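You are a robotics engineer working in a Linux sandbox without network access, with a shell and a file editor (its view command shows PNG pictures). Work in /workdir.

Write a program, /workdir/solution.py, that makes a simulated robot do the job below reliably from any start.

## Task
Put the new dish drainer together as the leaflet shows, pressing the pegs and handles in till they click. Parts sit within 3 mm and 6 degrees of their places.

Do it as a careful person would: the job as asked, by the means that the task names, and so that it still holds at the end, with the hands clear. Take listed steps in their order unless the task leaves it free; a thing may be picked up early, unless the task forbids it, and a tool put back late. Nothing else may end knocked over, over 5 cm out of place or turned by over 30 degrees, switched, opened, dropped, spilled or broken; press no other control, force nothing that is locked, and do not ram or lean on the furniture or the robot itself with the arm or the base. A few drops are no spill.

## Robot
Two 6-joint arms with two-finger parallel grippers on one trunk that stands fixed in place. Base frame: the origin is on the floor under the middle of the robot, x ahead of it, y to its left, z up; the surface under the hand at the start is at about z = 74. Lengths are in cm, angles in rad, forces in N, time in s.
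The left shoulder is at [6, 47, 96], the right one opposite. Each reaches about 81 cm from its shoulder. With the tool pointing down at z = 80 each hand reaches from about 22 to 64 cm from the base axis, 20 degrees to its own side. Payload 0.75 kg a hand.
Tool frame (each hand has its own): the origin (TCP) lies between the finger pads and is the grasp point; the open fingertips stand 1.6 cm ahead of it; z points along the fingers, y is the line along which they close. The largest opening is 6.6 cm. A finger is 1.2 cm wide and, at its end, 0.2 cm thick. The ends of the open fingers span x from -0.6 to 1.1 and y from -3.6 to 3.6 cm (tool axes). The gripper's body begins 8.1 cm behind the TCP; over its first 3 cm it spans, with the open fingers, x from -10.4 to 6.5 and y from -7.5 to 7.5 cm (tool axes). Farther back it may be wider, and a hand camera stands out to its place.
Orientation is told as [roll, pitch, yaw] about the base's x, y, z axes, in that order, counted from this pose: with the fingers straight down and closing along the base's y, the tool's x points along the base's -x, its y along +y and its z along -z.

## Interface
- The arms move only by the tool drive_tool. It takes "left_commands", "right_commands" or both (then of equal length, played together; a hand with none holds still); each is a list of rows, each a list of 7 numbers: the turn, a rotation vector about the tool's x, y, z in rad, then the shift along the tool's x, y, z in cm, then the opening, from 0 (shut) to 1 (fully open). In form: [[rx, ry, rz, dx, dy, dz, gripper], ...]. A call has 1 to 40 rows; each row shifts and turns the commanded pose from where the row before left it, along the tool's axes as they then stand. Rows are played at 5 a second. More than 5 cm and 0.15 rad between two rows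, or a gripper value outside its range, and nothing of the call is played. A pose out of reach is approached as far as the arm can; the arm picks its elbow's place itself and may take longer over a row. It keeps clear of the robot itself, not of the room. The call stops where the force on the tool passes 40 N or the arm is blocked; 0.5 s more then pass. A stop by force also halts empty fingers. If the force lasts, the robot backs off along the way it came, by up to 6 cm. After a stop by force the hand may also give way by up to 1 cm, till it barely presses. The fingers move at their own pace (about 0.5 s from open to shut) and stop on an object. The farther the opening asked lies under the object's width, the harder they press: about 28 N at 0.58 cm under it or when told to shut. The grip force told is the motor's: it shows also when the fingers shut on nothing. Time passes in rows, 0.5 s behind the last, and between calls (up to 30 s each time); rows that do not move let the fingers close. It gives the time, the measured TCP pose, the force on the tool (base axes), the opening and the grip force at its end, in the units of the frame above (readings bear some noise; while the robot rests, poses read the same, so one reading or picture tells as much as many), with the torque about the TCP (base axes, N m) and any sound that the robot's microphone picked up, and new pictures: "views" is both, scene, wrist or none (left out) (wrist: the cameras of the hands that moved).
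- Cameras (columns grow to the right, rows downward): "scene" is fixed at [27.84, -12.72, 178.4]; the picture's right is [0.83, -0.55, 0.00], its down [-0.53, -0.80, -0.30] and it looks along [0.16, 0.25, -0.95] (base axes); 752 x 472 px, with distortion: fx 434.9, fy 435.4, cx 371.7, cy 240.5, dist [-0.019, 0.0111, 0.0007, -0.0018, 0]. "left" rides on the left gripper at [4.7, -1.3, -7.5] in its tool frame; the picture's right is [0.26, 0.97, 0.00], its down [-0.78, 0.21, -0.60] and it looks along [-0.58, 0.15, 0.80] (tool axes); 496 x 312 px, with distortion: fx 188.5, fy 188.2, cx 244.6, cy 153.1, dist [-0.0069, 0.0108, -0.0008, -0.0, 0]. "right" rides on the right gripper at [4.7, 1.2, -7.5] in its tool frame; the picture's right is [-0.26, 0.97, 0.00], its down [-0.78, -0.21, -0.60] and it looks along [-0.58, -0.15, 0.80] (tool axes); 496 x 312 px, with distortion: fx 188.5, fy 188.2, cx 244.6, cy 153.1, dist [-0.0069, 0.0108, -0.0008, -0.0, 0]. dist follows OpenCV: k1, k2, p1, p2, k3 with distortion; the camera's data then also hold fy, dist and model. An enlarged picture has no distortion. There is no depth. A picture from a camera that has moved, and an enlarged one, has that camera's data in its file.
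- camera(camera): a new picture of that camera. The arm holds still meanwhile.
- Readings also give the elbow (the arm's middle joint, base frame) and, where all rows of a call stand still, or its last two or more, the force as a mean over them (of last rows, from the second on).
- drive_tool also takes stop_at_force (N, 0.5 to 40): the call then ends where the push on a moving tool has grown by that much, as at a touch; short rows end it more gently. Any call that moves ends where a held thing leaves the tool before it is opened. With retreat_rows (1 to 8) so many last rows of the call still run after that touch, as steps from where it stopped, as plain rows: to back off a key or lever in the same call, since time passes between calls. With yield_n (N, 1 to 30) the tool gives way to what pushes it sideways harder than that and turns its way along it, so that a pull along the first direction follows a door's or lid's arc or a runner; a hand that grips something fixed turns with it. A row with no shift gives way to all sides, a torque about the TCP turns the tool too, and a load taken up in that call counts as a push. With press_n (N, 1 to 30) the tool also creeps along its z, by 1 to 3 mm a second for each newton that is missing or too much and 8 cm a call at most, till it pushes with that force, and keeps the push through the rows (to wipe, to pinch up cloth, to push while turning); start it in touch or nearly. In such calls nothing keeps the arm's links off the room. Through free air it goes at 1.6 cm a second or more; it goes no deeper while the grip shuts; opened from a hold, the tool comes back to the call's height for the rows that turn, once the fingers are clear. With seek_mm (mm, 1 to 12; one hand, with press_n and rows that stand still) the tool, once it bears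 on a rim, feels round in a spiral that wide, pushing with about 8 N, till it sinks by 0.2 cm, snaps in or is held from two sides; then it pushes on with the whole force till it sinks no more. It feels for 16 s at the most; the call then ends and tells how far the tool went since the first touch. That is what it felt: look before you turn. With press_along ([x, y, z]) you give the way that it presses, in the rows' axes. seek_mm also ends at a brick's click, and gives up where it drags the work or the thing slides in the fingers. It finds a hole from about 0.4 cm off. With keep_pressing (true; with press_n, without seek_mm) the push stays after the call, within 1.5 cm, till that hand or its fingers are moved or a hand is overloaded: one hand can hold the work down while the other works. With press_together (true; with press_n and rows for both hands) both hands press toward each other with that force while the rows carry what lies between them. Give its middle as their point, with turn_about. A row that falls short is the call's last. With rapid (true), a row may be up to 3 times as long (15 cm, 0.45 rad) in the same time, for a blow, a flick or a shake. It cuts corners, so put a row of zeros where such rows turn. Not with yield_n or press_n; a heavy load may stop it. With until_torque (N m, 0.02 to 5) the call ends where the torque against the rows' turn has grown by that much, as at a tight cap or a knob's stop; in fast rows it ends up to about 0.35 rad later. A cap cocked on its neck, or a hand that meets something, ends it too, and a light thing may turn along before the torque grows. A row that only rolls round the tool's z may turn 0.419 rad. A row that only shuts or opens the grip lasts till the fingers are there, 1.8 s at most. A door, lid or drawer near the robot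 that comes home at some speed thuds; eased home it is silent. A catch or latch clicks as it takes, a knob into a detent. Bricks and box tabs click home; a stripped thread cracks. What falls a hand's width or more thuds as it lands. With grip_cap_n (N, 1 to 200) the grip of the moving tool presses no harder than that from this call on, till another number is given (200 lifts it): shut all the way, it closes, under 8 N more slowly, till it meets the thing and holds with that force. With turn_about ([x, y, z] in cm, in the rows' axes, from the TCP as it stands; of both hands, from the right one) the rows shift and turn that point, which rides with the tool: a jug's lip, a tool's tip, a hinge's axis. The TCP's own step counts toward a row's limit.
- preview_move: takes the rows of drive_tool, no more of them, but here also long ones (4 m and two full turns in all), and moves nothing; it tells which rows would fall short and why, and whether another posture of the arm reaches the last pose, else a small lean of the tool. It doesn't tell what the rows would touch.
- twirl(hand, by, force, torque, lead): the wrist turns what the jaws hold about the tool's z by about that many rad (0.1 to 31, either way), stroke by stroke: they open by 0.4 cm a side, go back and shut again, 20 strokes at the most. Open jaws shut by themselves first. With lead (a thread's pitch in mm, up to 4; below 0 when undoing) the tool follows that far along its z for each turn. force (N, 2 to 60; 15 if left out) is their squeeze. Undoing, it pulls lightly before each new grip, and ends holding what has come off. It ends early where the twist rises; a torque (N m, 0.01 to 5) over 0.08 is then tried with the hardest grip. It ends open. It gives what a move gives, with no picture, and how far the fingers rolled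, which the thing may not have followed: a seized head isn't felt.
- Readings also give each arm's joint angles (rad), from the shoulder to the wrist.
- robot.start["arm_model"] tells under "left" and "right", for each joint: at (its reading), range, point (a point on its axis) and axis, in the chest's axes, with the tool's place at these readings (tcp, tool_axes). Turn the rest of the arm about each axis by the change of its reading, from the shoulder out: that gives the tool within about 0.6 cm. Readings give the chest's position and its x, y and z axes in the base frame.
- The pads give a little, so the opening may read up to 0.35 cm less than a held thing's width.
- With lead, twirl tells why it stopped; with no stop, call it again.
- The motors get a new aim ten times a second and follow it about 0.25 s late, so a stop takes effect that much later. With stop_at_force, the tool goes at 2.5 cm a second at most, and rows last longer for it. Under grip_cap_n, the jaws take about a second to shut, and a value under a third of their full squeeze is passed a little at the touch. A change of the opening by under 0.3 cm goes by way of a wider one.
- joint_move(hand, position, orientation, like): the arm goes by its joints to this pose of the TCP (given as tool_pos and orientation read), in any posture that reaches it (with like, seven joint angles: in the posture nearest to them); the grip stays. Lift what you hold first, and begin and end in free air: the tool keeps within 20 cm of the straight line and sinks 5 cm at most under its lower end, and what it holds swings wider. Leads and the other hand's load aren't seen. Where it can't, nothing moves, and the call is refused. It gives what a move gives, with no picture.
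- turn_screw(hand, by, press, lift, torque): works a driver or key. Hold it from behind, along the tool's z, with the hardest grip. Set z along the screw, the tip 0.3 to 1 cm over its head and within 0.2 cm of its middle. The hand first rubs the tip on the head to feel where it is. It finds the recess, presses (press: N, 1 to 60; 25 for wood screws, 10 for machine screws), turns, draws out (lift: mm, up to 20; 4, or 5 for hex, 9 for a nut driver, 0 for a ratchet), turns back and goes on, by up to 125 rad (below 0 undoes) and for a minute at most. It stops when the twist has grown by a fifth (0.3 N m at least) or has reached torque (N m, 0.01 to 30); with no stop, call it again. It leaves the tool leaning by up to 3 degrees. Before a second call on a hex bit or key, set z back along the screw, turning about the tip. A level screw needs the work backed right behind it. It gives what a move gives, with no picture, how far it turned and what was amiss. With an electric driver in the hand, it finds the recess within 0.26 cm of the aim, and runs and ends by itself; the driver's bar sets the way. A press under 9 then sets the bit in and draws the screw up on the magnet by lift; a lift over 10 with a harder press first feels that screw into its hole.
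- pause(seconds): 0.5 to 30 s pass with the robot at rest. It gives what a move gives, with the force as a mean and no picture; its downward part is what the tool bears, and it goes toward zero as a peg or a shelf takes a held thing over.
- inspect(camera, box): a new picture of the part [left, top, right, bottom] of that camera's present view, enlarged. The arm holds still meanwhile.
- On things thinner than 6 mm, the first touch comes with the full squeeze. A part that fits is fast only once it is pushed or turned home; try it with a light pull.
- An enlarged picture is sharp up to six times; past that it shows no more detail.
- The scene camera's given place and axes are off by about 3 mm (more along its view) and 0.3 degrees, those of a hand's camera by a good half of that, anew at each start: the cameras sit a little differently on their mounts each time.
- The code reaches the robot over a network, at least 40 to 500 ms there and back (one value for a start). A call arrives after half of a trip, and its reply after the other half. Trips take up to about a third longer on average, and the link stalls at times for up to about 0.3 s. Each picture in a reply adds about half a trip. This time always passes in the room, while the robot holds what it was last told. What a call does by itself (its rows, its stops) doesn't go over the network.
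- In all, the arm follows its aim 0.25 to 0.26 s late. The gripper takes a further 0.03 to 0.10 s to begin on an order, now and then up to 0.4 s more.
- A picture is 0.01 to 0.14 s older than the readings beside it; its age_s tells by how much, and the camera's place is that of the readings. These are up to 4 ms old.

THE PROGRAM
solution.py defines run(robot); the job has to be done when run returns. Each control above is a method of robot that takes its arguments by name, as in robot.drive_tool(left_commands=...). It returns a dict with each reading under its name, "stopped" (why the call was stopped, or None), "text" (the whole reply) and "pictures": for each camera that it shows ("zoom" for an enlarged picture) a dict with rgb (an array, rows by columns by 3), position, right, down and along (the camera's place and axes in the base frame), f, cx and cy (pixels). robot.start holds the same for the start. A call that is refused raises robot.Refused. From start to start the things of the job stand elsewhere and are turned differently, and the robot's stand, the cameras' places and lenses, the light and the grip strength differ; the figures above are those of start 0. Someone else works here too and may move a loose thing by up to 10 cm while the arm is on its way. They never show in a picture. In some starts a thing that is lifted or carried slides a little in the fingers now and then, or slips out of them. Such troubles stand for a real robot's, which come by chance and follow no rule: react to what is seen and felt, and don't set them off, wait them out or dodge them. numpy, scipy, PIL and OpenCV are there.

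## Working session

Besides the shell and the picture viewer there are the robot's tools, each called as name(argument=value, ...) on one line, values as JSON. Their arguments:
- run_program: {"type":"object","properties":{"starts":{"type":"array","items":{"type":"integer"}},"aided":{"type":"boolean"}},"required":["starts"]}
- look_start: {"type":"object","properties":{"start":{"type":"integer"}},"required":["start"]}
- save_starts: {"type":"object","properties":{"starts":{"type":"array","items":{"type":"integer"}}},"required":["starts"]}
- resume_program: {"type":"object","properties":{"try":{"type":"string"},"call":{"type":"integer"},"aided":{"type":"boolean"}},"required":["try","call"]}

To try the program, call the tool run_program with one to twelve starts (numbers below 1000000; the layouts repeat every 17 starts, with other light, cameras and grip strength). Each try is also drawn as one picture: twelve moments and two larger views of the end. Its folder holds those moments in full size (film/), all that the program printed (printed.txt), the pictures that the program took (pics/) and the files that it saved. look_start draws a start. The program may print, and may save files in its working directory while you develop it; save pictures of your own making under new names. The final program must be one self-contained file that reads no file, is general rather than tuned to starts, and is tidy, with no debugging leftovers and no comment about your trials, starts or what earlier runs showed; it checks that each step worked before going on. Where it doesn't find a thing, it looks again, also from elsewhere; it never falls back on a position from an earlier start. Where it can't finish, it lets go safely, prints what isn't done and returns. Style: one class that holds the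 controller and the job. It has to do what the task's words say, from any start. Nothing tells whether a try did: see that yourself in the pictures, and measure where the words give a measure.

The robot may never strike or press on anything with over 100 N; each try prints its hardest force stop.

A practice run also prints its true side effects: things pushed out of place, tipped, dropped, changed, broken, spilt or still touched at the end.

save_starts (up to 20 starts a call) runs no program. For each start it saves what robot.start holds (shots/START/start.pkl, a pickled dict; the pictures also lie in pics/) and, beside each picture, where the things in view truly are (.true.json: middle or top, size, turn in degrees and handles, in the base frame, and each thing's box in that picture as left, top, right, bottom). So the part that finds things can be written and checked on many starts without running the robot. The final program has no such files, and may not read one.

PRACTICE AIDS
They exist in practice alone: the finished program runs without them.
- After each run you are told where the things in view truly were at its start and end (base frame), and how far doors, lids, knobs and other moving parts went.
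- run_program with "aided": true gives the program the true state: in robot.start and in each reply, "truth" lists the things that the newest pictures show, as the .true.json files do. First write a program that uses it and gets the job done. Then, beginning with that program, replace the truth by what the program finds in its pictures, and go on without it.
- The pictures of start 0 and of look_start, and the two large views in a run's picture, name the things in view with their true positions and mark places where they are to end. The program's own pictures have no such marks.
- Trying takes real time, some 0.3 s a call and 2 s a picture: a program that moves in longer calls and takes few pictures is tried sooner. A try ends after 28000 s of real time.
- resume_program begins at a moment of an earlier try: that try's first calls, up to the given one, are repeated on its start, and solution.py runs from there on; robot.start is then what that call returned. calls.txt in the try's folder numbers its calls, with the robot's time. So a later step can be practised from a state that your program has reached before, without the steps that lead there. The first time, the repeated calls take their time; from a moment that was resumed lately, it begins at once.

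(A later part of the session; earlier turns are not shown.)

run_program(starts=[7], aided=true)

```text
start 7: the program ran to its end; ended at 1 s after 9 calls; force stops 0; side effects: none; picture: runs/002_start7/film.png
truly, at the start (base frame, cm): drainer base middle [54.2, 14.2, 75.2], turned -89.0 degrees; tall plate hoop middle [59.2, 51.9, 79.1], turned -94.0 degrees; tall plate hoop middle [44.7, 46.0, 79.1], turned -94.0 degrees; tall plate hoop middle [58.2, 38.0, 79.1], turned -94.0 degrees; low plate hoop middle [45.3, 53.0, 77.7], turned -94.0 degrees; low plate hoop middle [58.7, 44.9, 77.7], turned -94.0 degrees; low plate hoop middle [44.2, 39.0, 77.7], turned -94.0 degrees; cutlery cup middle [38.3, -33.6, 78.7], turned 113.0 degrees; cutlery cup middle [35.0, 6.0, 78.7], turned 37.0 degrees; tumbler peg middle [40.0, -9.0, 79.1], turned 90.0 degrees; tumbler peg middle [40.0, -14.0, 79.1], turned 90.0 degrees; tumbler peg middle [40.0, -19.0, 79.1], turned 90.0 degrees; tumbler peg middle [40.0, -24.0, 79.1], turned 90.0 degrees; drainer handle middle [56.5, -18.5, 77.6], turned -90.0 degrees; drainer handle middle [56.5, -24.5, 77.6], turned -90.0 degrees; hoop packing tray middle [51.7, 45.5, 74.8], turned -94.0 degrees
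truly, at the end (base frame, cm): drainer base middle [54.2, 14.2, 75.2], turned -89.0 degrees; tall plate hoop middle [59.2, 51.9, 79.1], turned -94.0 degrees; tall plate hoop middle [44.7, 46.0, 79.1], turned -94.0 degrees; tall plate hoop middle [58.2, 38.0, 79.1], turned -94.0 degrees; low plate hoop middle [45.3, 53.0, 77.7], turned -94.0 degrees; low plate hoop middle [58.7, 44.9, 77.7], turned -94.0 degrees; low plate hoop middle [44.2, 39.0, 77.7], turned -94.0 degrees; cutlery cup middle [38.3, -33.6, 78.7], turned 113.0 degrees; cutlery cup middle [35.0, 6.0, 78.7], turned 37.0 degrees; tumbler peg middle [40.0, -9.0, 79.1], turned 90.0 degrees; tumbler peg middle [40.0, -14.0, 79.1], turned 90.0 degrees; tumbler peg middle [40.0, -19.0, 79.1], turned 90.0 degrees; tumbler peg middle [40.0, -24.0, 79.1], turned 90.0 degrees; drainer handle middle [56.5, -18.5, 77.6], turned -90.0 degrees; drainer handle middle [56.5, -24.5, 77.6], turned -90.0 degrees; hoop packing tray middle [51.7, 45.5, 74.8], turned -94.0 degrees
array([-0.1909, -0.9816,  0.    ]), 'down': array([-0.9532,  0.1853, -0.2389]), 'along': array([ 0.2345, -0.0456, -0.971 ]), 'f': 4896.7, 'cx': 427.8, 'cy': 1219.5, 'age_s': 0.09}
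7.84 times; it has an f, cx and cy of its own
dict_keys(['stopped', 'text', '7.84 times; it has an f, cx and cy of its own', 'truth', 'pictures'])
[{'name': 'drainer base', 'centre': [54.2, 14.2, 75.2], 'size': [34.0, 23.0, 2.4], 'yaw': -89.0, 'tilt': 0, 'foot_top_z': [74.0, 76.4]}, {'name': 'tall plate hoop', 'centre': [59.2, 51.9, 79.1], 'size': [1.2, 10.4, 9.3], 'yaw': -94.0, 'tilt': 0, 'foot_top_z': [74.4, 83.7]}, {'name': 'tall plate hoop', 'centre': [44.7, 46.0, 79.1], 'size': [1.2, 10.4, 9.3], 'yaw': -94.0, 'tilt': 0, 'foot_top_z': [74.4, 83.7]}, {'name': 'tall plate hoop', 'centre': [58.2, 38.0, 79.1], 'size': [1.2, 10.4, 9.3], 'yaw': -94.0, 'tilt': 0, 'foot_top_z': [74.4, 83.7]}, {'name': 'low plate hoop', 'centre': [45.3, 53.0, 77.7], 'size': [1.2, 10.4, 6.5], 'yaw': -94.0, 'tilt': 0, 'foot_top_z': [74.4, 80.9]}, {'name': 'low plate hoop', 'centre': [58.7, 44.9, 77.7], 'size': [1.2, 10.4, 6.5], 'yaw': -94.0, 'tilt': 0, 'foot_top_z': [74.4, 80.9]}, {'name': 'low plate hoop', 'centre': [44.2, 39.0, 77.7], 'size': [1.2, 10.4, 6.5], 'yaw': -94.0, 'tilt': 0, 'foot_top_z': [74.4, 80.9]}, {'name': 'cutlery cup', 'centre': [38.3, -33.6, 78.7], 'size': [5.2, 5.2, 9.5], 'yaw': 113.0, 'tilt': 0, 'foot_top_z': [74.0, 83.5]}, {'name': 'cutlery cup', 'centre': [35.0, 6.0, 78.7], 'size': [5.2, 5.2, 9.5], 'yaw': 37.0, 'tilt': 0, 'foot_top_z': [74.0, 83.5]}, {'name': 'tumbler peg', 'centre': [40.0, -9.0, 79.1], 'size': [1.8, 1.8, 9.4], 'yaw': 90.0, 'tilt': 0, 'foot_top_z': [74.4, 83.8]}, {'name': 'tumbler peg', 'centre': [40.0, -14.0, 79.1], 'size': [1.8, 1.8, 9.4], 'yaw': 90.0, 'tilt': 0, 'foot_top_z': [74.4, 83.8]}, {'name': 'tumbler peg', 'centre': [40.0, -19.0, 79.1], 'size': [1.8, 1.8, 9.4], 'yaw': 90.0, 'tilt': 0, 'foot_top_z': [74.4, 83.8]}, {'name': 'tumbler peg', 'centre':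 [40.0, -24.0, 79.1], 'size': [1.8, 1.8, 9.4], 'yaw': 90.0, 'tilt': 0, 'foot_top_z': [74.4, 83.8]}, {'name': 'drainer handle', 'centre': [56.5, -18.5, 77.6], 'size': [1.2, 8.0, 6.5], 'yaw': -90.0, 'tilt': 0, 'foot_top_z': [74.4, 80.9]}, {'name': 'drainer handle', 'centre': [56.5, -24.5, 77.6], 'size': [1.2, 8.0, 6.5], 'yaw': -90.0, 'tilt': 0, 'foot_top_z': [74.4, 80.9]}, {'name': 'hoop packing tray', 'centre': [51.7, 45.5, 74.8], 'size': [23.0, 29.0, 1.6], 'yaw': -94.0, 'tilt': 0, 'foot_top_z': [74.0, 75.6]}]
```

```bash
cd /workdir; ls -R runs/002_start7 | head -60; cat runs/002_start7/printed.txt | head -30; cat runs/002_start7/calls.txt
```

```text
runs/002_start7:
calls.txt
film
film.png
pics
printed.txt
solution.py
z_above.png
z_base.png
z_hoop.png
z_l1.png
z_l2.png
z_l3.png
z_l4.png
z_leaf.png
z_peg.png

runs/002_start7/film:
00_0s.png
01_0s.png
02_0s.png
03_0s.png
04_0s.png
05_0s.png
06_1s.png
07_1s.png
08_1s.png
09_1s.png
10_1s.png
11_1s.png

runs/002_start7/pics:
000_left.json
000_left.png
000_right.json
000_right.png
000_scene.json
000_scene.png
001_zoom.json
001_zoom.png
002_zoom.json
002_zoom.png
003_zoom.json
003_zoom.png
004_zoom.json
004_zoom.png
005_zoom.json
005_zoom.png
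006_zoom.json
006_zoom.png
007_zoom.json
007_zoom.png
008_zoom.json
008_zoom.png
009_zoom.json
009_zoom.png
leaf (472, 752, 3) {'position': array([ 12.05,  15.15, 216.8 ]), 'right': array([-0.1909, -0.9816,  0.    ]), 'down': array([-0.9532,  0.1853, -0.2389]), 'along': array([ 0.2345, -0.0456, -0.971 ]), 'f': 1778.0, 'cx': 622.9, 'cy': 657.7, 'age_s': 0.08}
2.85 times; it has an f, cx and cy of its own
l1 (472, 752, 3) {'position': array([ 12.05,  15.15, 216.8 ]), 'right': array([-0.1909, -0.9816,  0.    ]), 'down': array([-0.9532,  0.1853, -0.2389]), 'along': array([ 0.2345, -0.0456, -0.971 ]), 'f': 4187.3, 'cx': 1292.9, 'cy': 1279.2, 'age_s': 0.097}
6.70 times; it has an f, cx and cy of its own
l2 (472, 752, 3) {'position': array([ 12.05,  15.15, 216.8 ]), 'right': array([-0.1909, -0.9816,  0.    ]), 'down': array([-0.9532,  0.1853, -0.2389]), 'along': array([ 0.2345, -0.0456, -0.971 ]), 'f': 3668.7, 'cx': 590.9, 'cy': 1238.0, 'age_s': 0.057}
5.87 times; it has an f, cx and cy of its own
l3 (472, 752, 3) {'position': array([ 12.05,  15.15, 216.8 ]), 'right': array([-0.1909, -0.9816,  0.    ]), 'down': array([-0.9532,  0.1853, -0.2389]), 'along': array([ 0.2345, -0.0456, -0.971 ]), 'f': 4197.1, 'cx': 1193.7, 'cy': 944.8, 'age_s': 0.073}
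6.72 times; it has an f, cx and cy of its own
l4 (472, 752, 3) {'position': array([ 12.05,  15.15, 216.8 ]), 'right': array([-0.1909, -0.9816,  0.    ]), 'down': array([-0.9532,  0.1853, -0.2389]), 'along': array([ 0.2345, -0.0456, -0.971 ]), 'f': 4197.1, 'cx': 554.8, 'cy': 1078.9, 'age_s': 0.1}
6.72 times; it has an f, cx and cy of its own
base (472, 752, 3) {'position': array([ 12.05,  15.15, 216.8 ]), 'right': array([-0.1909, -0.9816,  0.    ]), 'down': array([-0.9532,  0.1853, -0.2389]), 'along': array([ 0.2345, -0.0456, -0.971 ]), 'f': 2265.7, 'cx': 472.4, 'cy': 364.5, 'age_s': 0.06}
3.63 times; it has an f, cx and cy of its own
peg (472, 752, 3) {'position': array([ 12.05,  15.15, 216.8 ]), 'right': array([-0.1909, -0.9816,  0.    ]), 'down': array([-0.9532,  0.1853, -0.2389]), 'along': array([ 0.2345, -0.0456, -0.971 ]), 'f': 2098.6, 'cx': -56.9, 'cy': 372.4, 'age_s': 0.087}
3.36 times; it has an f, cx and cy of its own
hoop (472, 752, 3) {'position': array([ 12.05,  15.15, 216.8 ]), 'right': array([-0.1909, -0.9816,  0.    ]), 'down': array([-0.9532,  0.1853, -0.2389]), 'along': array([ 0.2345, -0.0456, -0.971 ]), 'f': 2031.9, 'cx': 869.4, 'cy': 213.2, 'age_s': 0.083}
3.25 times; it has an f, cx and cy of its own
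above (472, 752, 3) {'position': array([ 12.05,  15.15, 216.8 ]), 'right': array([-0.1909, -0.9816,  0.    ]), 'down': array([-0.9532,  0.1853, -0.2389]), 'along': array([ 0.2345, -0.0456, -0.971 ]), 'f': 4896.7, 'cx': 427.8, 'cy': 1219.5, 'age_s': 0.09}
7.84 times; it has an f, cx and cy of its own
dict_keys(['stopped', 'text', '7.84 times; it has an f, cx and cy of its own', 'truth', 'pictures'])
[{'name': 'drainer base', 'centre': [54.2, 14.2, 75.2], 'size': [34.0, 23.0, 2.4], 'yaw': -89.0, 'tilt': 0, 'foot_top_z': [74.0, 76.4]}, {'name': 'tall plate hoop', 'centre': [59.2, 51.9, 79.1], 'size': [1.2, 10.4, 9.3], 'yaw': -94.0, 'tilt': 0, 'foot_top_z': [74.4, 83.7]}, {'name': 'tall plate hoop', 'centre': [44.7, 46.0, 79.1], 'size': [1.2, 10.4, 9.3], 'yaw': -94.0, 'tilt': 0, 'foot_top_z': [74.4, 83.7]}, {'name': 'tall plate hoop', 'centre': [58.2, 38.0, 79.1], 'size': [1.2, 10.4, 9.3], 'yaw': -94.0, 'tilt': 0, 'foot_top_z': [74.4, 83.7]}, {'name': 'low plate hoop', 'centre': [45.3, 53.0, 77.7], 'size': [1.2, 10.4, 6.5], 'yaw': -94.0, 'tilt': 0, 'foot_top_z': [74.4, 80.9]}, {'name': 'low plate hoop', 'centre': [58.7, 44.9, 77.7], 'size': [1.2, 10.4, 6.5], 'yaw': -94.0, 'tilt': 0, 'foot_top_z': [74.4, 80.9]}, {'name': 'low plate hoop', 'centre': [44.2, 39.0, 77.7], 'size': [1.2, 10.4, 6.5], 'yaw': -94.0, 'tilt': 0, 'foot_top_z': [74.4, 80.9]}, {'name': 'cutlery cup', 'centre': [38.3, -33.6, 78.7], 'size': [5.2, 5.2, 9.5], 'yaw': 113.0, 'tilt': 0, 'foot_top_z': [74.0, 83.5]}, {'name': 'cutlery cup', 'centre': [35.0, 6.0, 78.7], 'size': [5.2, 5.2, 9.5], 'yaw': 37.0, 'tilt': 0, 'foot_top_z': [74.0, 83.5]}, {'name': 'tumbler peg', 'centre': [40.0, -9.0, 79.1], 'size': [1.8, 1.8, 9.4], 'yaw': 90.0, 'tilt': 0, 'foot_top_z': [74.4, 83.8]}, {'name': 'tumbler peg', 'centre': [40.0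, -14.0, 79.1], 'size': [1.8, 1.8, 9.4], 'yaw': 90.0, 'tilt': 0, 'foot_top_z': [74.4, 83.8]}, {'name': 'tumbler peg', 'centre': [40.0, -19.0, 79.1], 'size': [1.8, 1.8, 9.4], 'yaw': 90.0, 'tilt': 0, 'foot_top_z': [74.4, 83.8]}, {'name': 'tumbler peg', 'centre': [40.0, -24.0, 79.1], 'size': [1.8, 1.8, 9.4], 'yaw': 90.0, 'tilt': 0, 'foot_top_z': [74.4, 83.8]}, {'name': 'drainer handle', 'centre': [56.5, -18.5, 77.6], 'size': [1.2, 8.0, 6.5], 'yaw': -90.0, 'tilt': 0, 'foot_top_z': [74.4, 80.9]}, {'name': 'drainer handle', 'centre': [56.5, -24.5, 77.6], 'size': [1.2, 8.0, 6.5], 'yaw': -90.0, 'tilt': 0, 'foot_top_z': [74.4, 80.9]}, {'name': 'hoop packing tray', 'centre': [51.7, 45.5, 74.8], 'size': [23.0, 29.0, 1.6], 'yaw': -94.0, 'tilt': 0, 'foot_top_z': [74.0, 75.6]}]
1 0.1 s inspect
2 0.2 s inspect
3 0.4 s inspect
4 0.5 s inspect
5 0.7 s inspect
6 0.8 s inspect
7 1.0 s inspect
8 1.1 s inspect
9 1.3 s inspect
```

View /workdir/runs/002_start7/z_leaf.png

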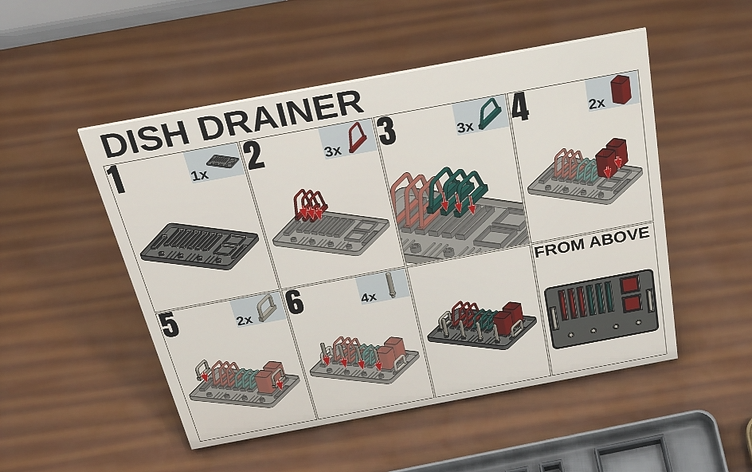

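```bash
cd /workdir/runs/002_start7; python3 -c "
import cv2,numpy as np
r=lambda n:cv2.imread(f'z_{n}.png')
cv2.imwrite('a.png',np.vstack([np.hstack([r('l1'),r('l2')]),np.hstack([r('l3'),r('l4')])]))
cv2.imwrite('b.png',np.vstack([np.hstack([r('base'),r('peg')]),np.hstack([r('hoop'),r('above')])]))
"
```

```text
(no output)
```

View /workdir/runs/002_start7/a.png

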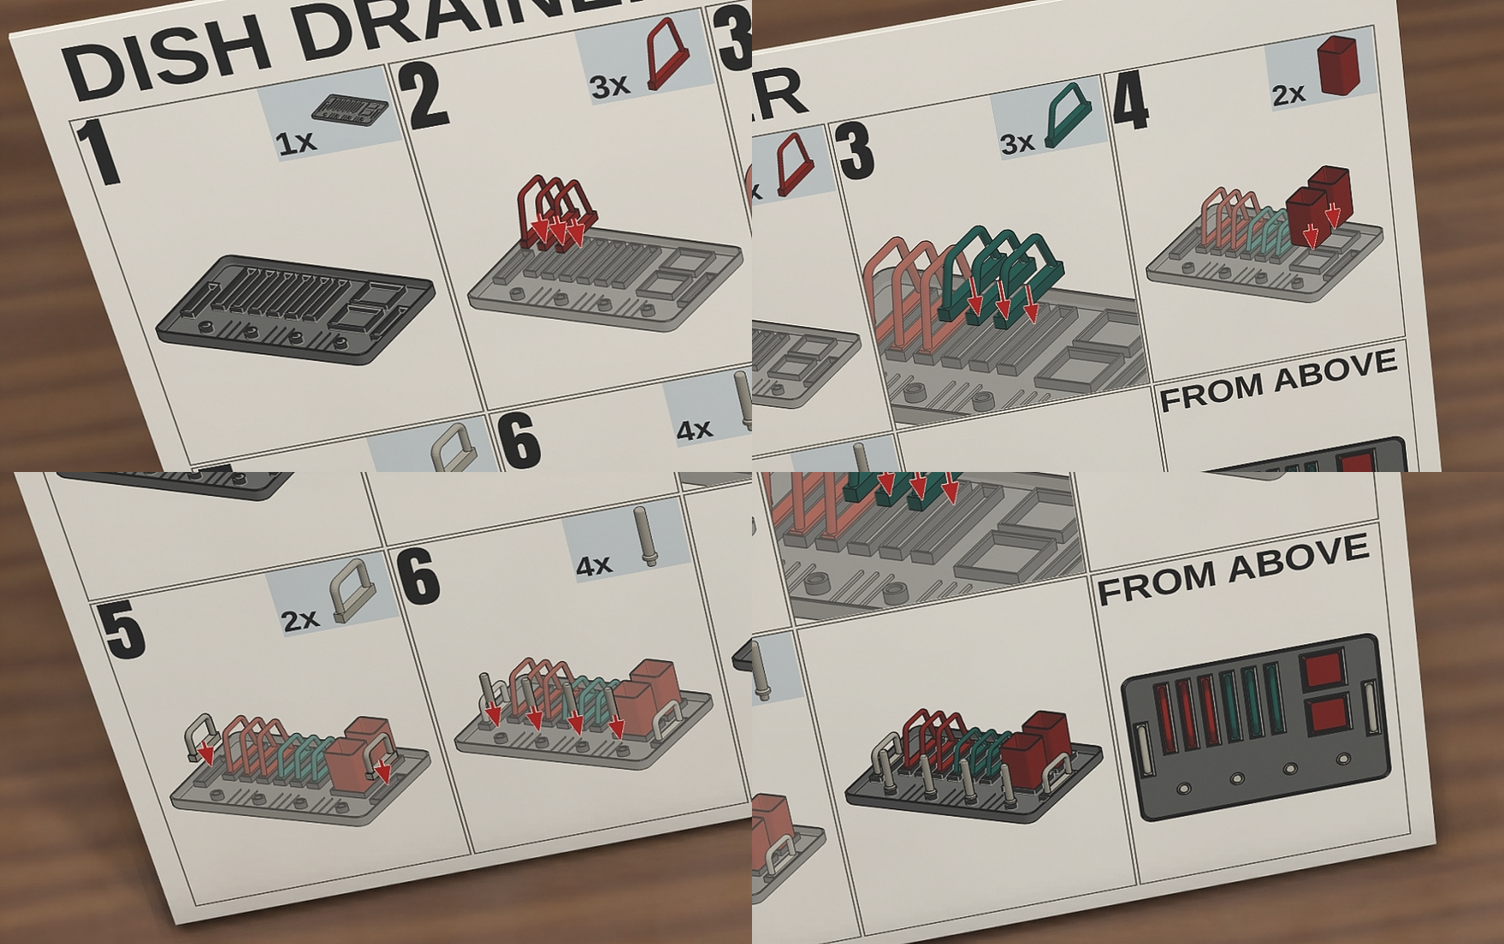

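View /workdir/runs/002_start7/b.png

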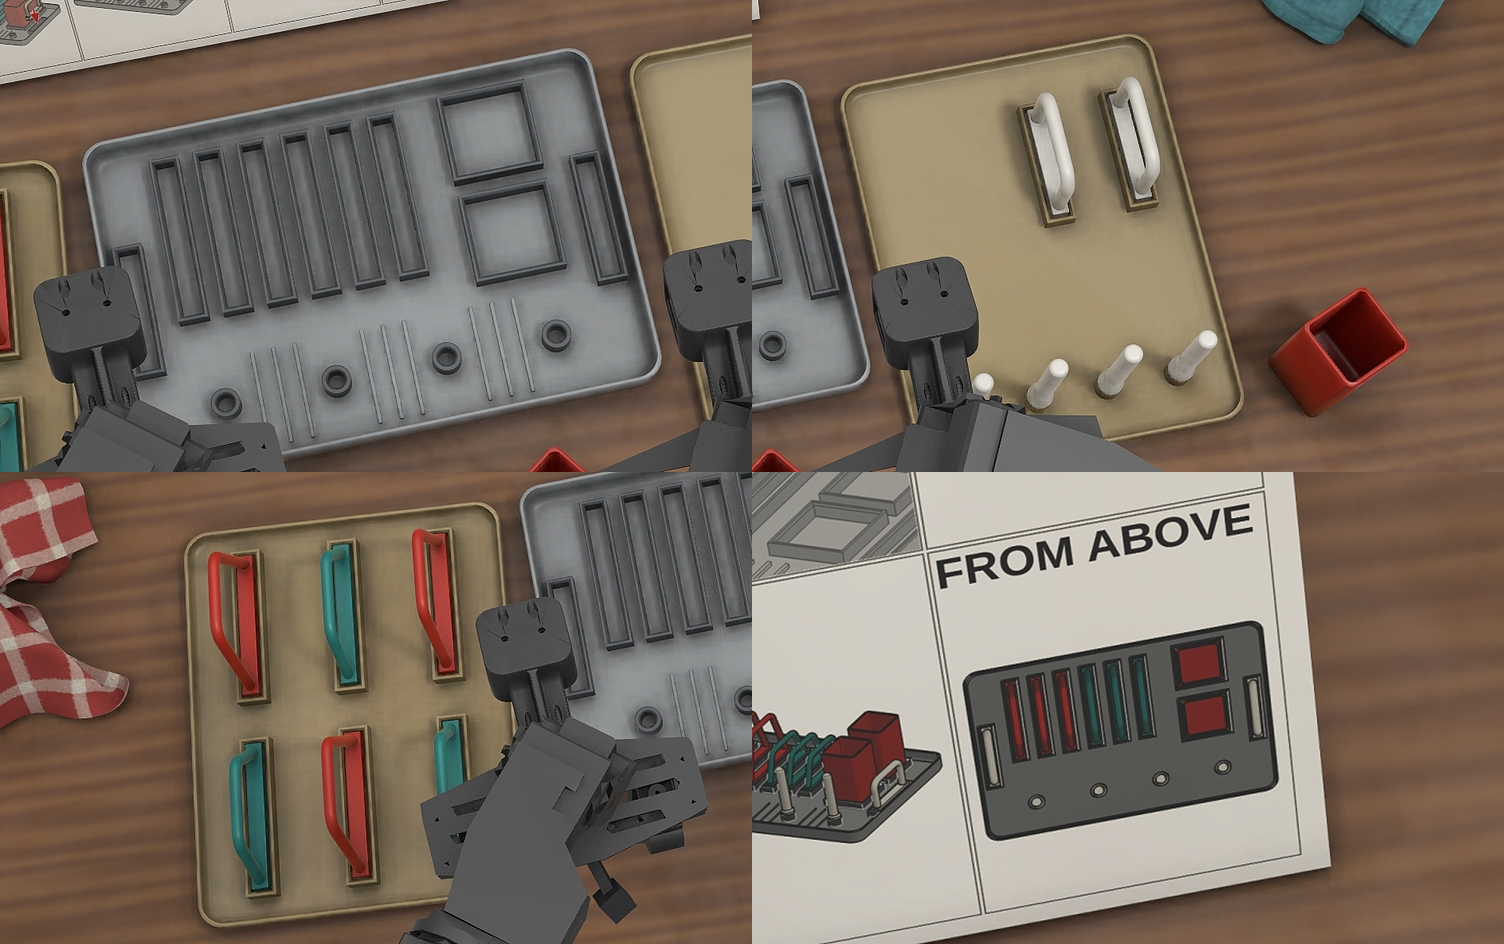

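```bash
cd /workdir; cat > solution.py <<'EOF'
import numpy as np, cv2, pickle
def proj(c,P):
    d=np.array(P)-c['position']; z=d@c['along']
    return c['cx']+c['f']*(d@c['right'])/z, c['cy']+c['f']*(d@c['down'])/z
def run(robot):
    c=robot.start['pictures']['scene']
    n=0
    for t in robot.start['truth']:
        if 'hoop' in t['name'] or 'handle' in t['name'] or 'cup' in t['name'] or 'peg' in t['name']:
            u,v=proj(c,t['centre'])
            b=[int(u-60),int(v-38),int(u+60),int(v+38)]
            try:
                r=robot.inspect(camera='scene',box=b)
            except Exception as e:
                print(e); continue
            cv2.imwrite(f"z_{n:02d}_{t['name'].replace(' ','_')}.png",r['pictures']['zoom']['rgb'][:,:,::-1]); n+=1
    for k,b in enumerate([[420,80,520,150],[480,100,580,170],[420,140,520,210],[470,170,570,240]]):
        r=robot.inspect(camera='scene',box=b)
        cv2.imwrite(f"leaf{k}.png",r['pictures']['zoom']['rgb'][:,:,::-1])
EOF
```

```text
(no output)
```

run_program(starts=[1], aided=true)

```text
start 1: the program ran to its end; ended at 8 s after 19 calls; force stops 0; side effects: none; picture: runs/003_start1/film.png
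truly, at the start (base frame, cm): drainer base middle [53.2, 4.8, 75.2], turned 178.0 degrees; tall plate hoop middle [64.2, 38.8, 79.1], turned -86.0 degrees; tall plate hoop middle [50.7, 30.9, 79.1], turned -86.0 degrees; tall plate hoop middle [65.2, 24.9, 79.1], turned -86.0 degrees; low plate hoop middle [50.2, 37.8, 77.7], turned -86.0 degrees; low plate hoop middle [64.7, 31.9, 77.7], turned -86.0 degrees; low plate hoop middle [51.2, 23.9, 77.7], turned -86.0 degrees; cutlery cup middle [38.5, -26.5, 78.7], turned -86.0 degrees; cutlery cup middle [37.4, -36.1, 78.7], turned 14.0 degrees; tumbler peg middle [47.2, -23.6, 79.1], turned 91.0 degrees; tumbler peg middle [47.3, -28.6, 79.1], turned 91.0 degrees; tumbler peg middle [47.4, -33.6, 79.1], turned 91.0 degrees; tumbler peg middle [47.4, -38.6, 79.1], turned 91.0 degrees; drainer handle middle [63.8, -32.9, 77.6], turned -89.0 degrees; drainer handle middle [63.9, -38.9, 77.6], turned -89.0 degrees; peg packing tray middle [57.8, -30.9, 74.8], turned -89.0 degrees
truly, at the end (base frame, cm): drainer base middle [53.2, 4.8, 75.2], turned 178.0 degrees; tall plate hoop middle [64.2, 38.8, 79.1], turned -86.0 degrees; tall plate hoop middle [50.7, 30.9, 79.1], turned -86.0 degrees; tall plate hoop middle [65.2, 24.9, 79.1], turned -86.0 degrees; low plate hoop middle [50.2, 37.8, 77.7], turned -86.0 degrees; low plate hoop middle [64.7, 31.9, 77.7], turned -86.0 degrees; low plate hoop middle [51.2, 23.9, 77.7], turned -86.0 degrees; cutlery cup middle [38.5, -26.5, 78.7], turned -86.0 degrees; cutlery cup middle [37.4, -36.1, 78.7], turned 14.0 degrees; tumbler peg middle [47.2, -23.6, 79.1], turned 91.0 degrees; tumbler peg middle [47.3, -28.6, 79.1], turned 91.0 degrees; tumbler peg middle [47.4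, -33.6, 79.1], turned 91.0 degrees; tumbler peg middle [47.4, -38.6, 79.1], turned 91.0 degrees; drainer handle middle [63.8, -32.9, 77.6], turned -89.0 degrees; drainer handle middle [63.9, -38.9, 77.6], turned -89.0 degrees; peg packing tray middle [57.8, -30.9, 74.8], turned -89.0 degrees
```

look_start(start=6)

```text
time: 0.0
left_tool_pos: [38.22, 24.01, 101.28]
left_orientation: [0.009, 0.013, -0.002]
left_force: [-0.1, -0.5, -0.5]
left_wrist_torque: [-0.01, 0.01, 0.02]
left_opening: 6.61
left_grip_force: 0.2
left_joint angles: [0.62, 0.141, 0.0, 1.55, 0.0, 1.466, 0.618]
left_elbow: [14.01, 41.29, 124.98]
right_tool_pos: [28.17, -5.99, 105.11]
right_orientation: [-0.014, 0.009, 0.007]
right_force: [0.6, 0.0, 0.6]
right_wrist_torque: [-0.03, 0.01, 0.0]
right_opening: 6.59
right_grip_force: 0.1
right_joint angles: [1.075, 0.401, 0.0, 1.044, 0.002, 1.712, 1.068]
right_elbow: [14.14, -31.97, 121.28]
chest position: [0.01, 0.0, 96.01]
chest axes: [[1.0, 0.0, 0.0], [0.0, 1.0, 0.0], [0.0, 0.0, 1.0]]
pictures: runs/004_start6/pics/000_scene.png, runs/004_start6/pics/000_right.png, runs/004_start6/pics/000_left.png
```

```bash
cd /workdir/runs/003_start1; ls; python3 -c "
import cv2,numpy as np,glob
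f=sorted(glob.glob('z_*.png'))
r=lambda n:cv2.imread(n)
cv2.imwrite('a.png',np.vstack([np.hstack([r(f[1]),r(f[5])]),np.hstack([r(f[6]),r(f[9])]),np.hstack([r(f[12]),r(f[2])])]))
cv2.imwrite('b.png',np.vstack([np.hstack([r('leaf0.png'),r('leaf1.png')]),np.hstack([r('leaf2.png'),r('leaf3.png')])]))
"
```

```text
calls.txt
film
film.png
leaf0.png
leaf1.png
leaf2.png
leaf3.png
pics
printed.txt
solution.py
z_00_tall_plate_hoop.png
z_01_tall_plate_hoop.png
z_02_tall_plate_hoop.png
z_03_low_plate_hoop.png
z_04_low_plate_hoop.png
z_05_low_plate_hoop.png
z_06_cutlery_cup.png
z_07_cutlery_cup.png
z_08_tumbler_peg.png
z_09_tumbler_peg.png
z_10_tumbler_peg.png
z_11_tumbler_peg.png
z_12_drainer_handle.png
z_13_drainer_handle.png
z_14_peg_packing_tray.png
```

View /workdir/runs/003_start1/a.png

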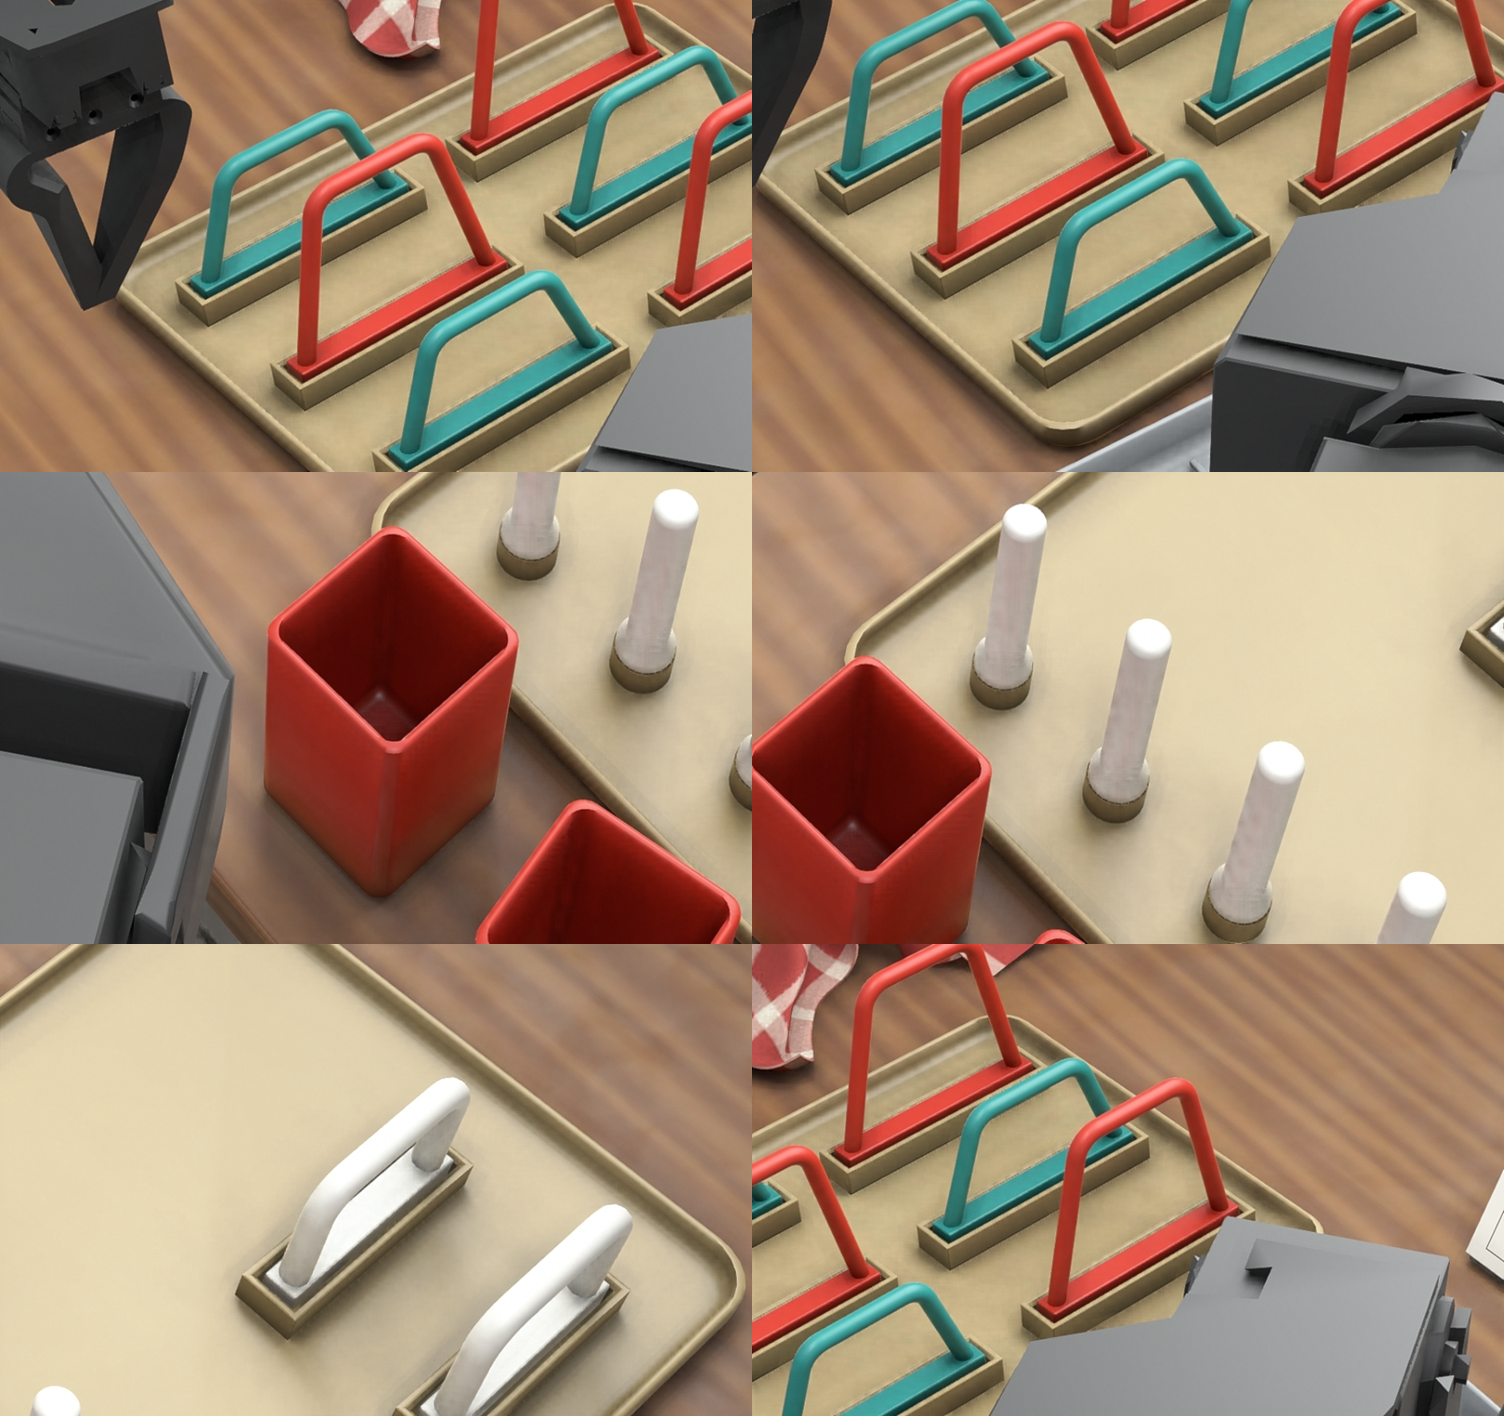

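View /workdir/runs/003_start1/b.png

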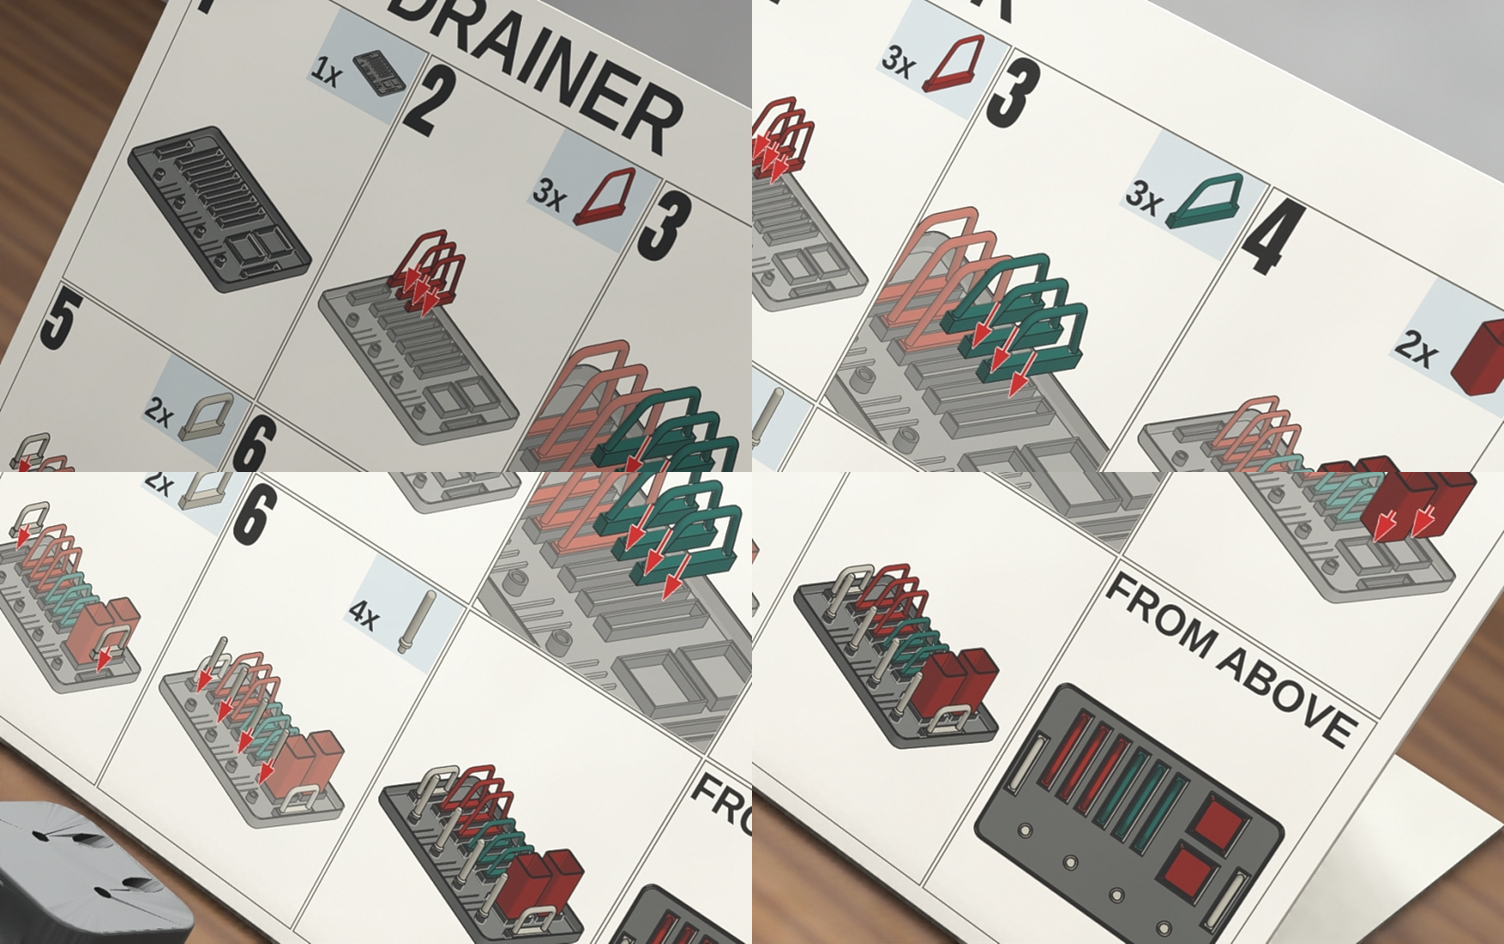

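View /workdir/runs/003_start1/film.png

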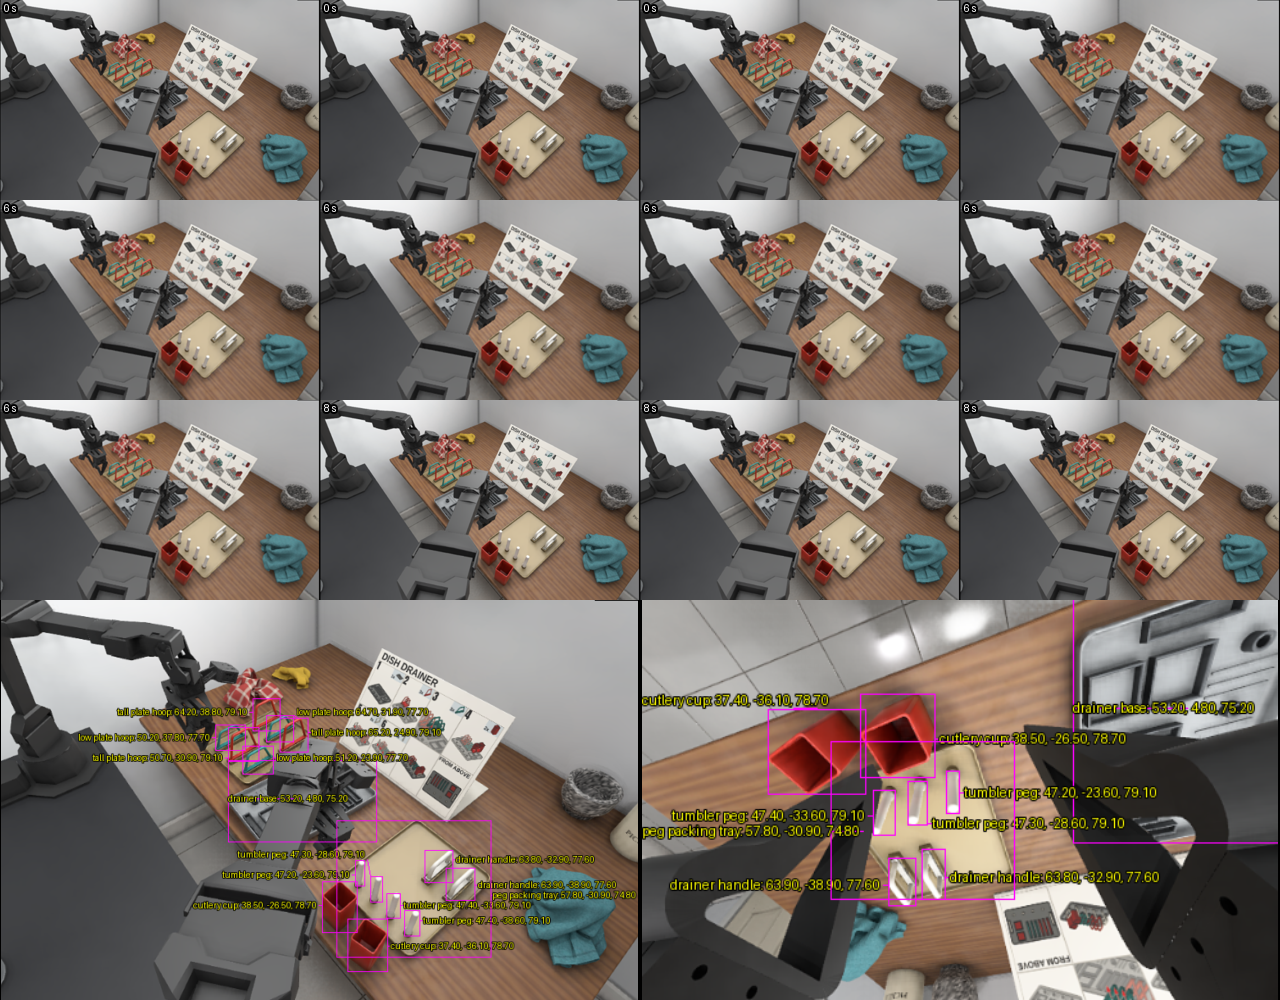

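```bash
cd /workdir; mkdir -p dev; cat > dev/mot.py <<'EOF'
import numpy as np, cv2, pickle, math, time
from scipy.spatial.transform import Rotation as Rot
R0=np.diag([-1.,1,-1])
def rpy(o): return Rot.from_euler('xyz',o).as_matrix()@R0
def torpy(R): return Rot.from_matrix(R@R0).as_euler('xyz')
np.set_printoptions(precision=3,suppress=True,linewidth=200)
class M:
    def __init__(s,robot):
        s.r=robot; s.last=robot.start; s.log=[]
        s.p={h:np.array(robot.start[h+'_tool_pos'],float) for h in('left','right')}
        s.R={h:rpy(robot.start[h+'_orientation']) for h in('left','right')}
        s.g={h:1. for h in s.p}
    def rows(s,h,p,R,g,step=3.,rstep=0.12,hold=0):
        p0,R0_=s.p[h],s.R[h]
        rv=Rot.from_matrix(R0_.T@R).as_rotvec()
        n=max(1,int(np.ceil(max(np.linalg.norm(p-p0)/step,np.linalg.norm(rv)/rstep))))
        out=[];Rc=R0_
        for i in range(n):
            out.append([*map(float,rv/n),*map(float,Rc.T@(p-p0)/n),g])
            Rc=Rc@Rot.from_rotvec(rv/n).as_matrix()
        return out+[[0,0,0,0,0,0,g]]*hold
    def go(s,h,p=None,o=None,g=None,step=3.,hold=0,R=None,quiet=False,**kw):
        p=s.p[h] if p is None else np.array(p,float)
        if R is None: R=s.R[h] if o is None else rpy(o)
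        g=s.g[h] if g is None else g
        kw.setdefault('views','none')
        rows=s.rows(h,p,R,g,step,hold=hold)
        for i in range(0,len(rows),40):
            r=s.r.drive_tool(**{h+'_commands':rows[i:i+40]},**kw)
        s.p[h],s.R[h],s.g[h]=p,R,g; s.last=r
        if not quiet: print(h,'t',r['time'],'cmd',p,torpy(R),'err',np.array(r[h+'_tool_pos'])-p,Rot.from_matrix(rpy(r[h+'_orientation'])@R.T).as_rotvec(),'F',r[h+'_force'],'op',r[h+'_opening'],r[h+'_grip_force'],r['stopped'])
        return r
    def pic(s,cam,box=None,tag=''):
        r=s.r.camera(camera=cam) if box is None else s.r.inspect(camera=cam,box=box)
        p=r['pictures'][cam if box is None else 'zoom']
        s.log.append(dict(tag=tag,cam=cam,box=box,pic=p,read={k:v for k,v in s.last.items() if k not in('pictures',)},truth=r.get('truth')))
        return p
    def save(s): pickle.dump(s.log,open('log.pkl','wb'))
EOF
cat dev/mot.py > solution.py; cat >> solution.py <<'EOF'
def run(robot):
    m=M(robot)
    r=m.go('right',[30,-40,105],[0,0,0]); print(r['text'])
    m.go('left',[30,45,105],[0,0,0])
    m.pic('scene',tag='clear')
    m.pic('scene',[250,130,440,280],'base')
    for b in ([255,165,345,222],[335,150,425,207],[265,215,355,272],[345,200,435,257]): m.pic('scene',b,'basepart')
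    m.go('left',[50,20,100],[0,0,0],g=0.15)
    m.go('left',[54,20,90],[0,0,0])
    m.pic('left'); m.pic('left',[0,0,496,312]); m.pic('left',[124,0,372,156]); m.pic('left',[200,10,300,73])
    for i in range(3): m.go('left',hold=2)
    for d in ([0.1,0,0],[0,0.1,0],[0,0,0.1]):
        for sg in (1,-1):
            for i in range(8): m.go('left',m.p['left']+sg*np.array(d))
    m.go('left',[46,15,84],[0,0,0],g=1)
    m.pic('left',[0,0,496,312]); m.pic('left',[124,0,372,156])
    m.go('left',[52,26,84],[0,0,-1.57],g=1)
    m.pic('left',[0,0,496,312]); m.pic('left',[124,0,372,156])
    m.go('left',[50,20,95],[0,0,0])
    m.go('left',[44.7,46,92],[0,0,0],g=0.4)
    m.pic('left',[0,0,496,312])
    m.save()
EOF
```

```text
(no output)
```

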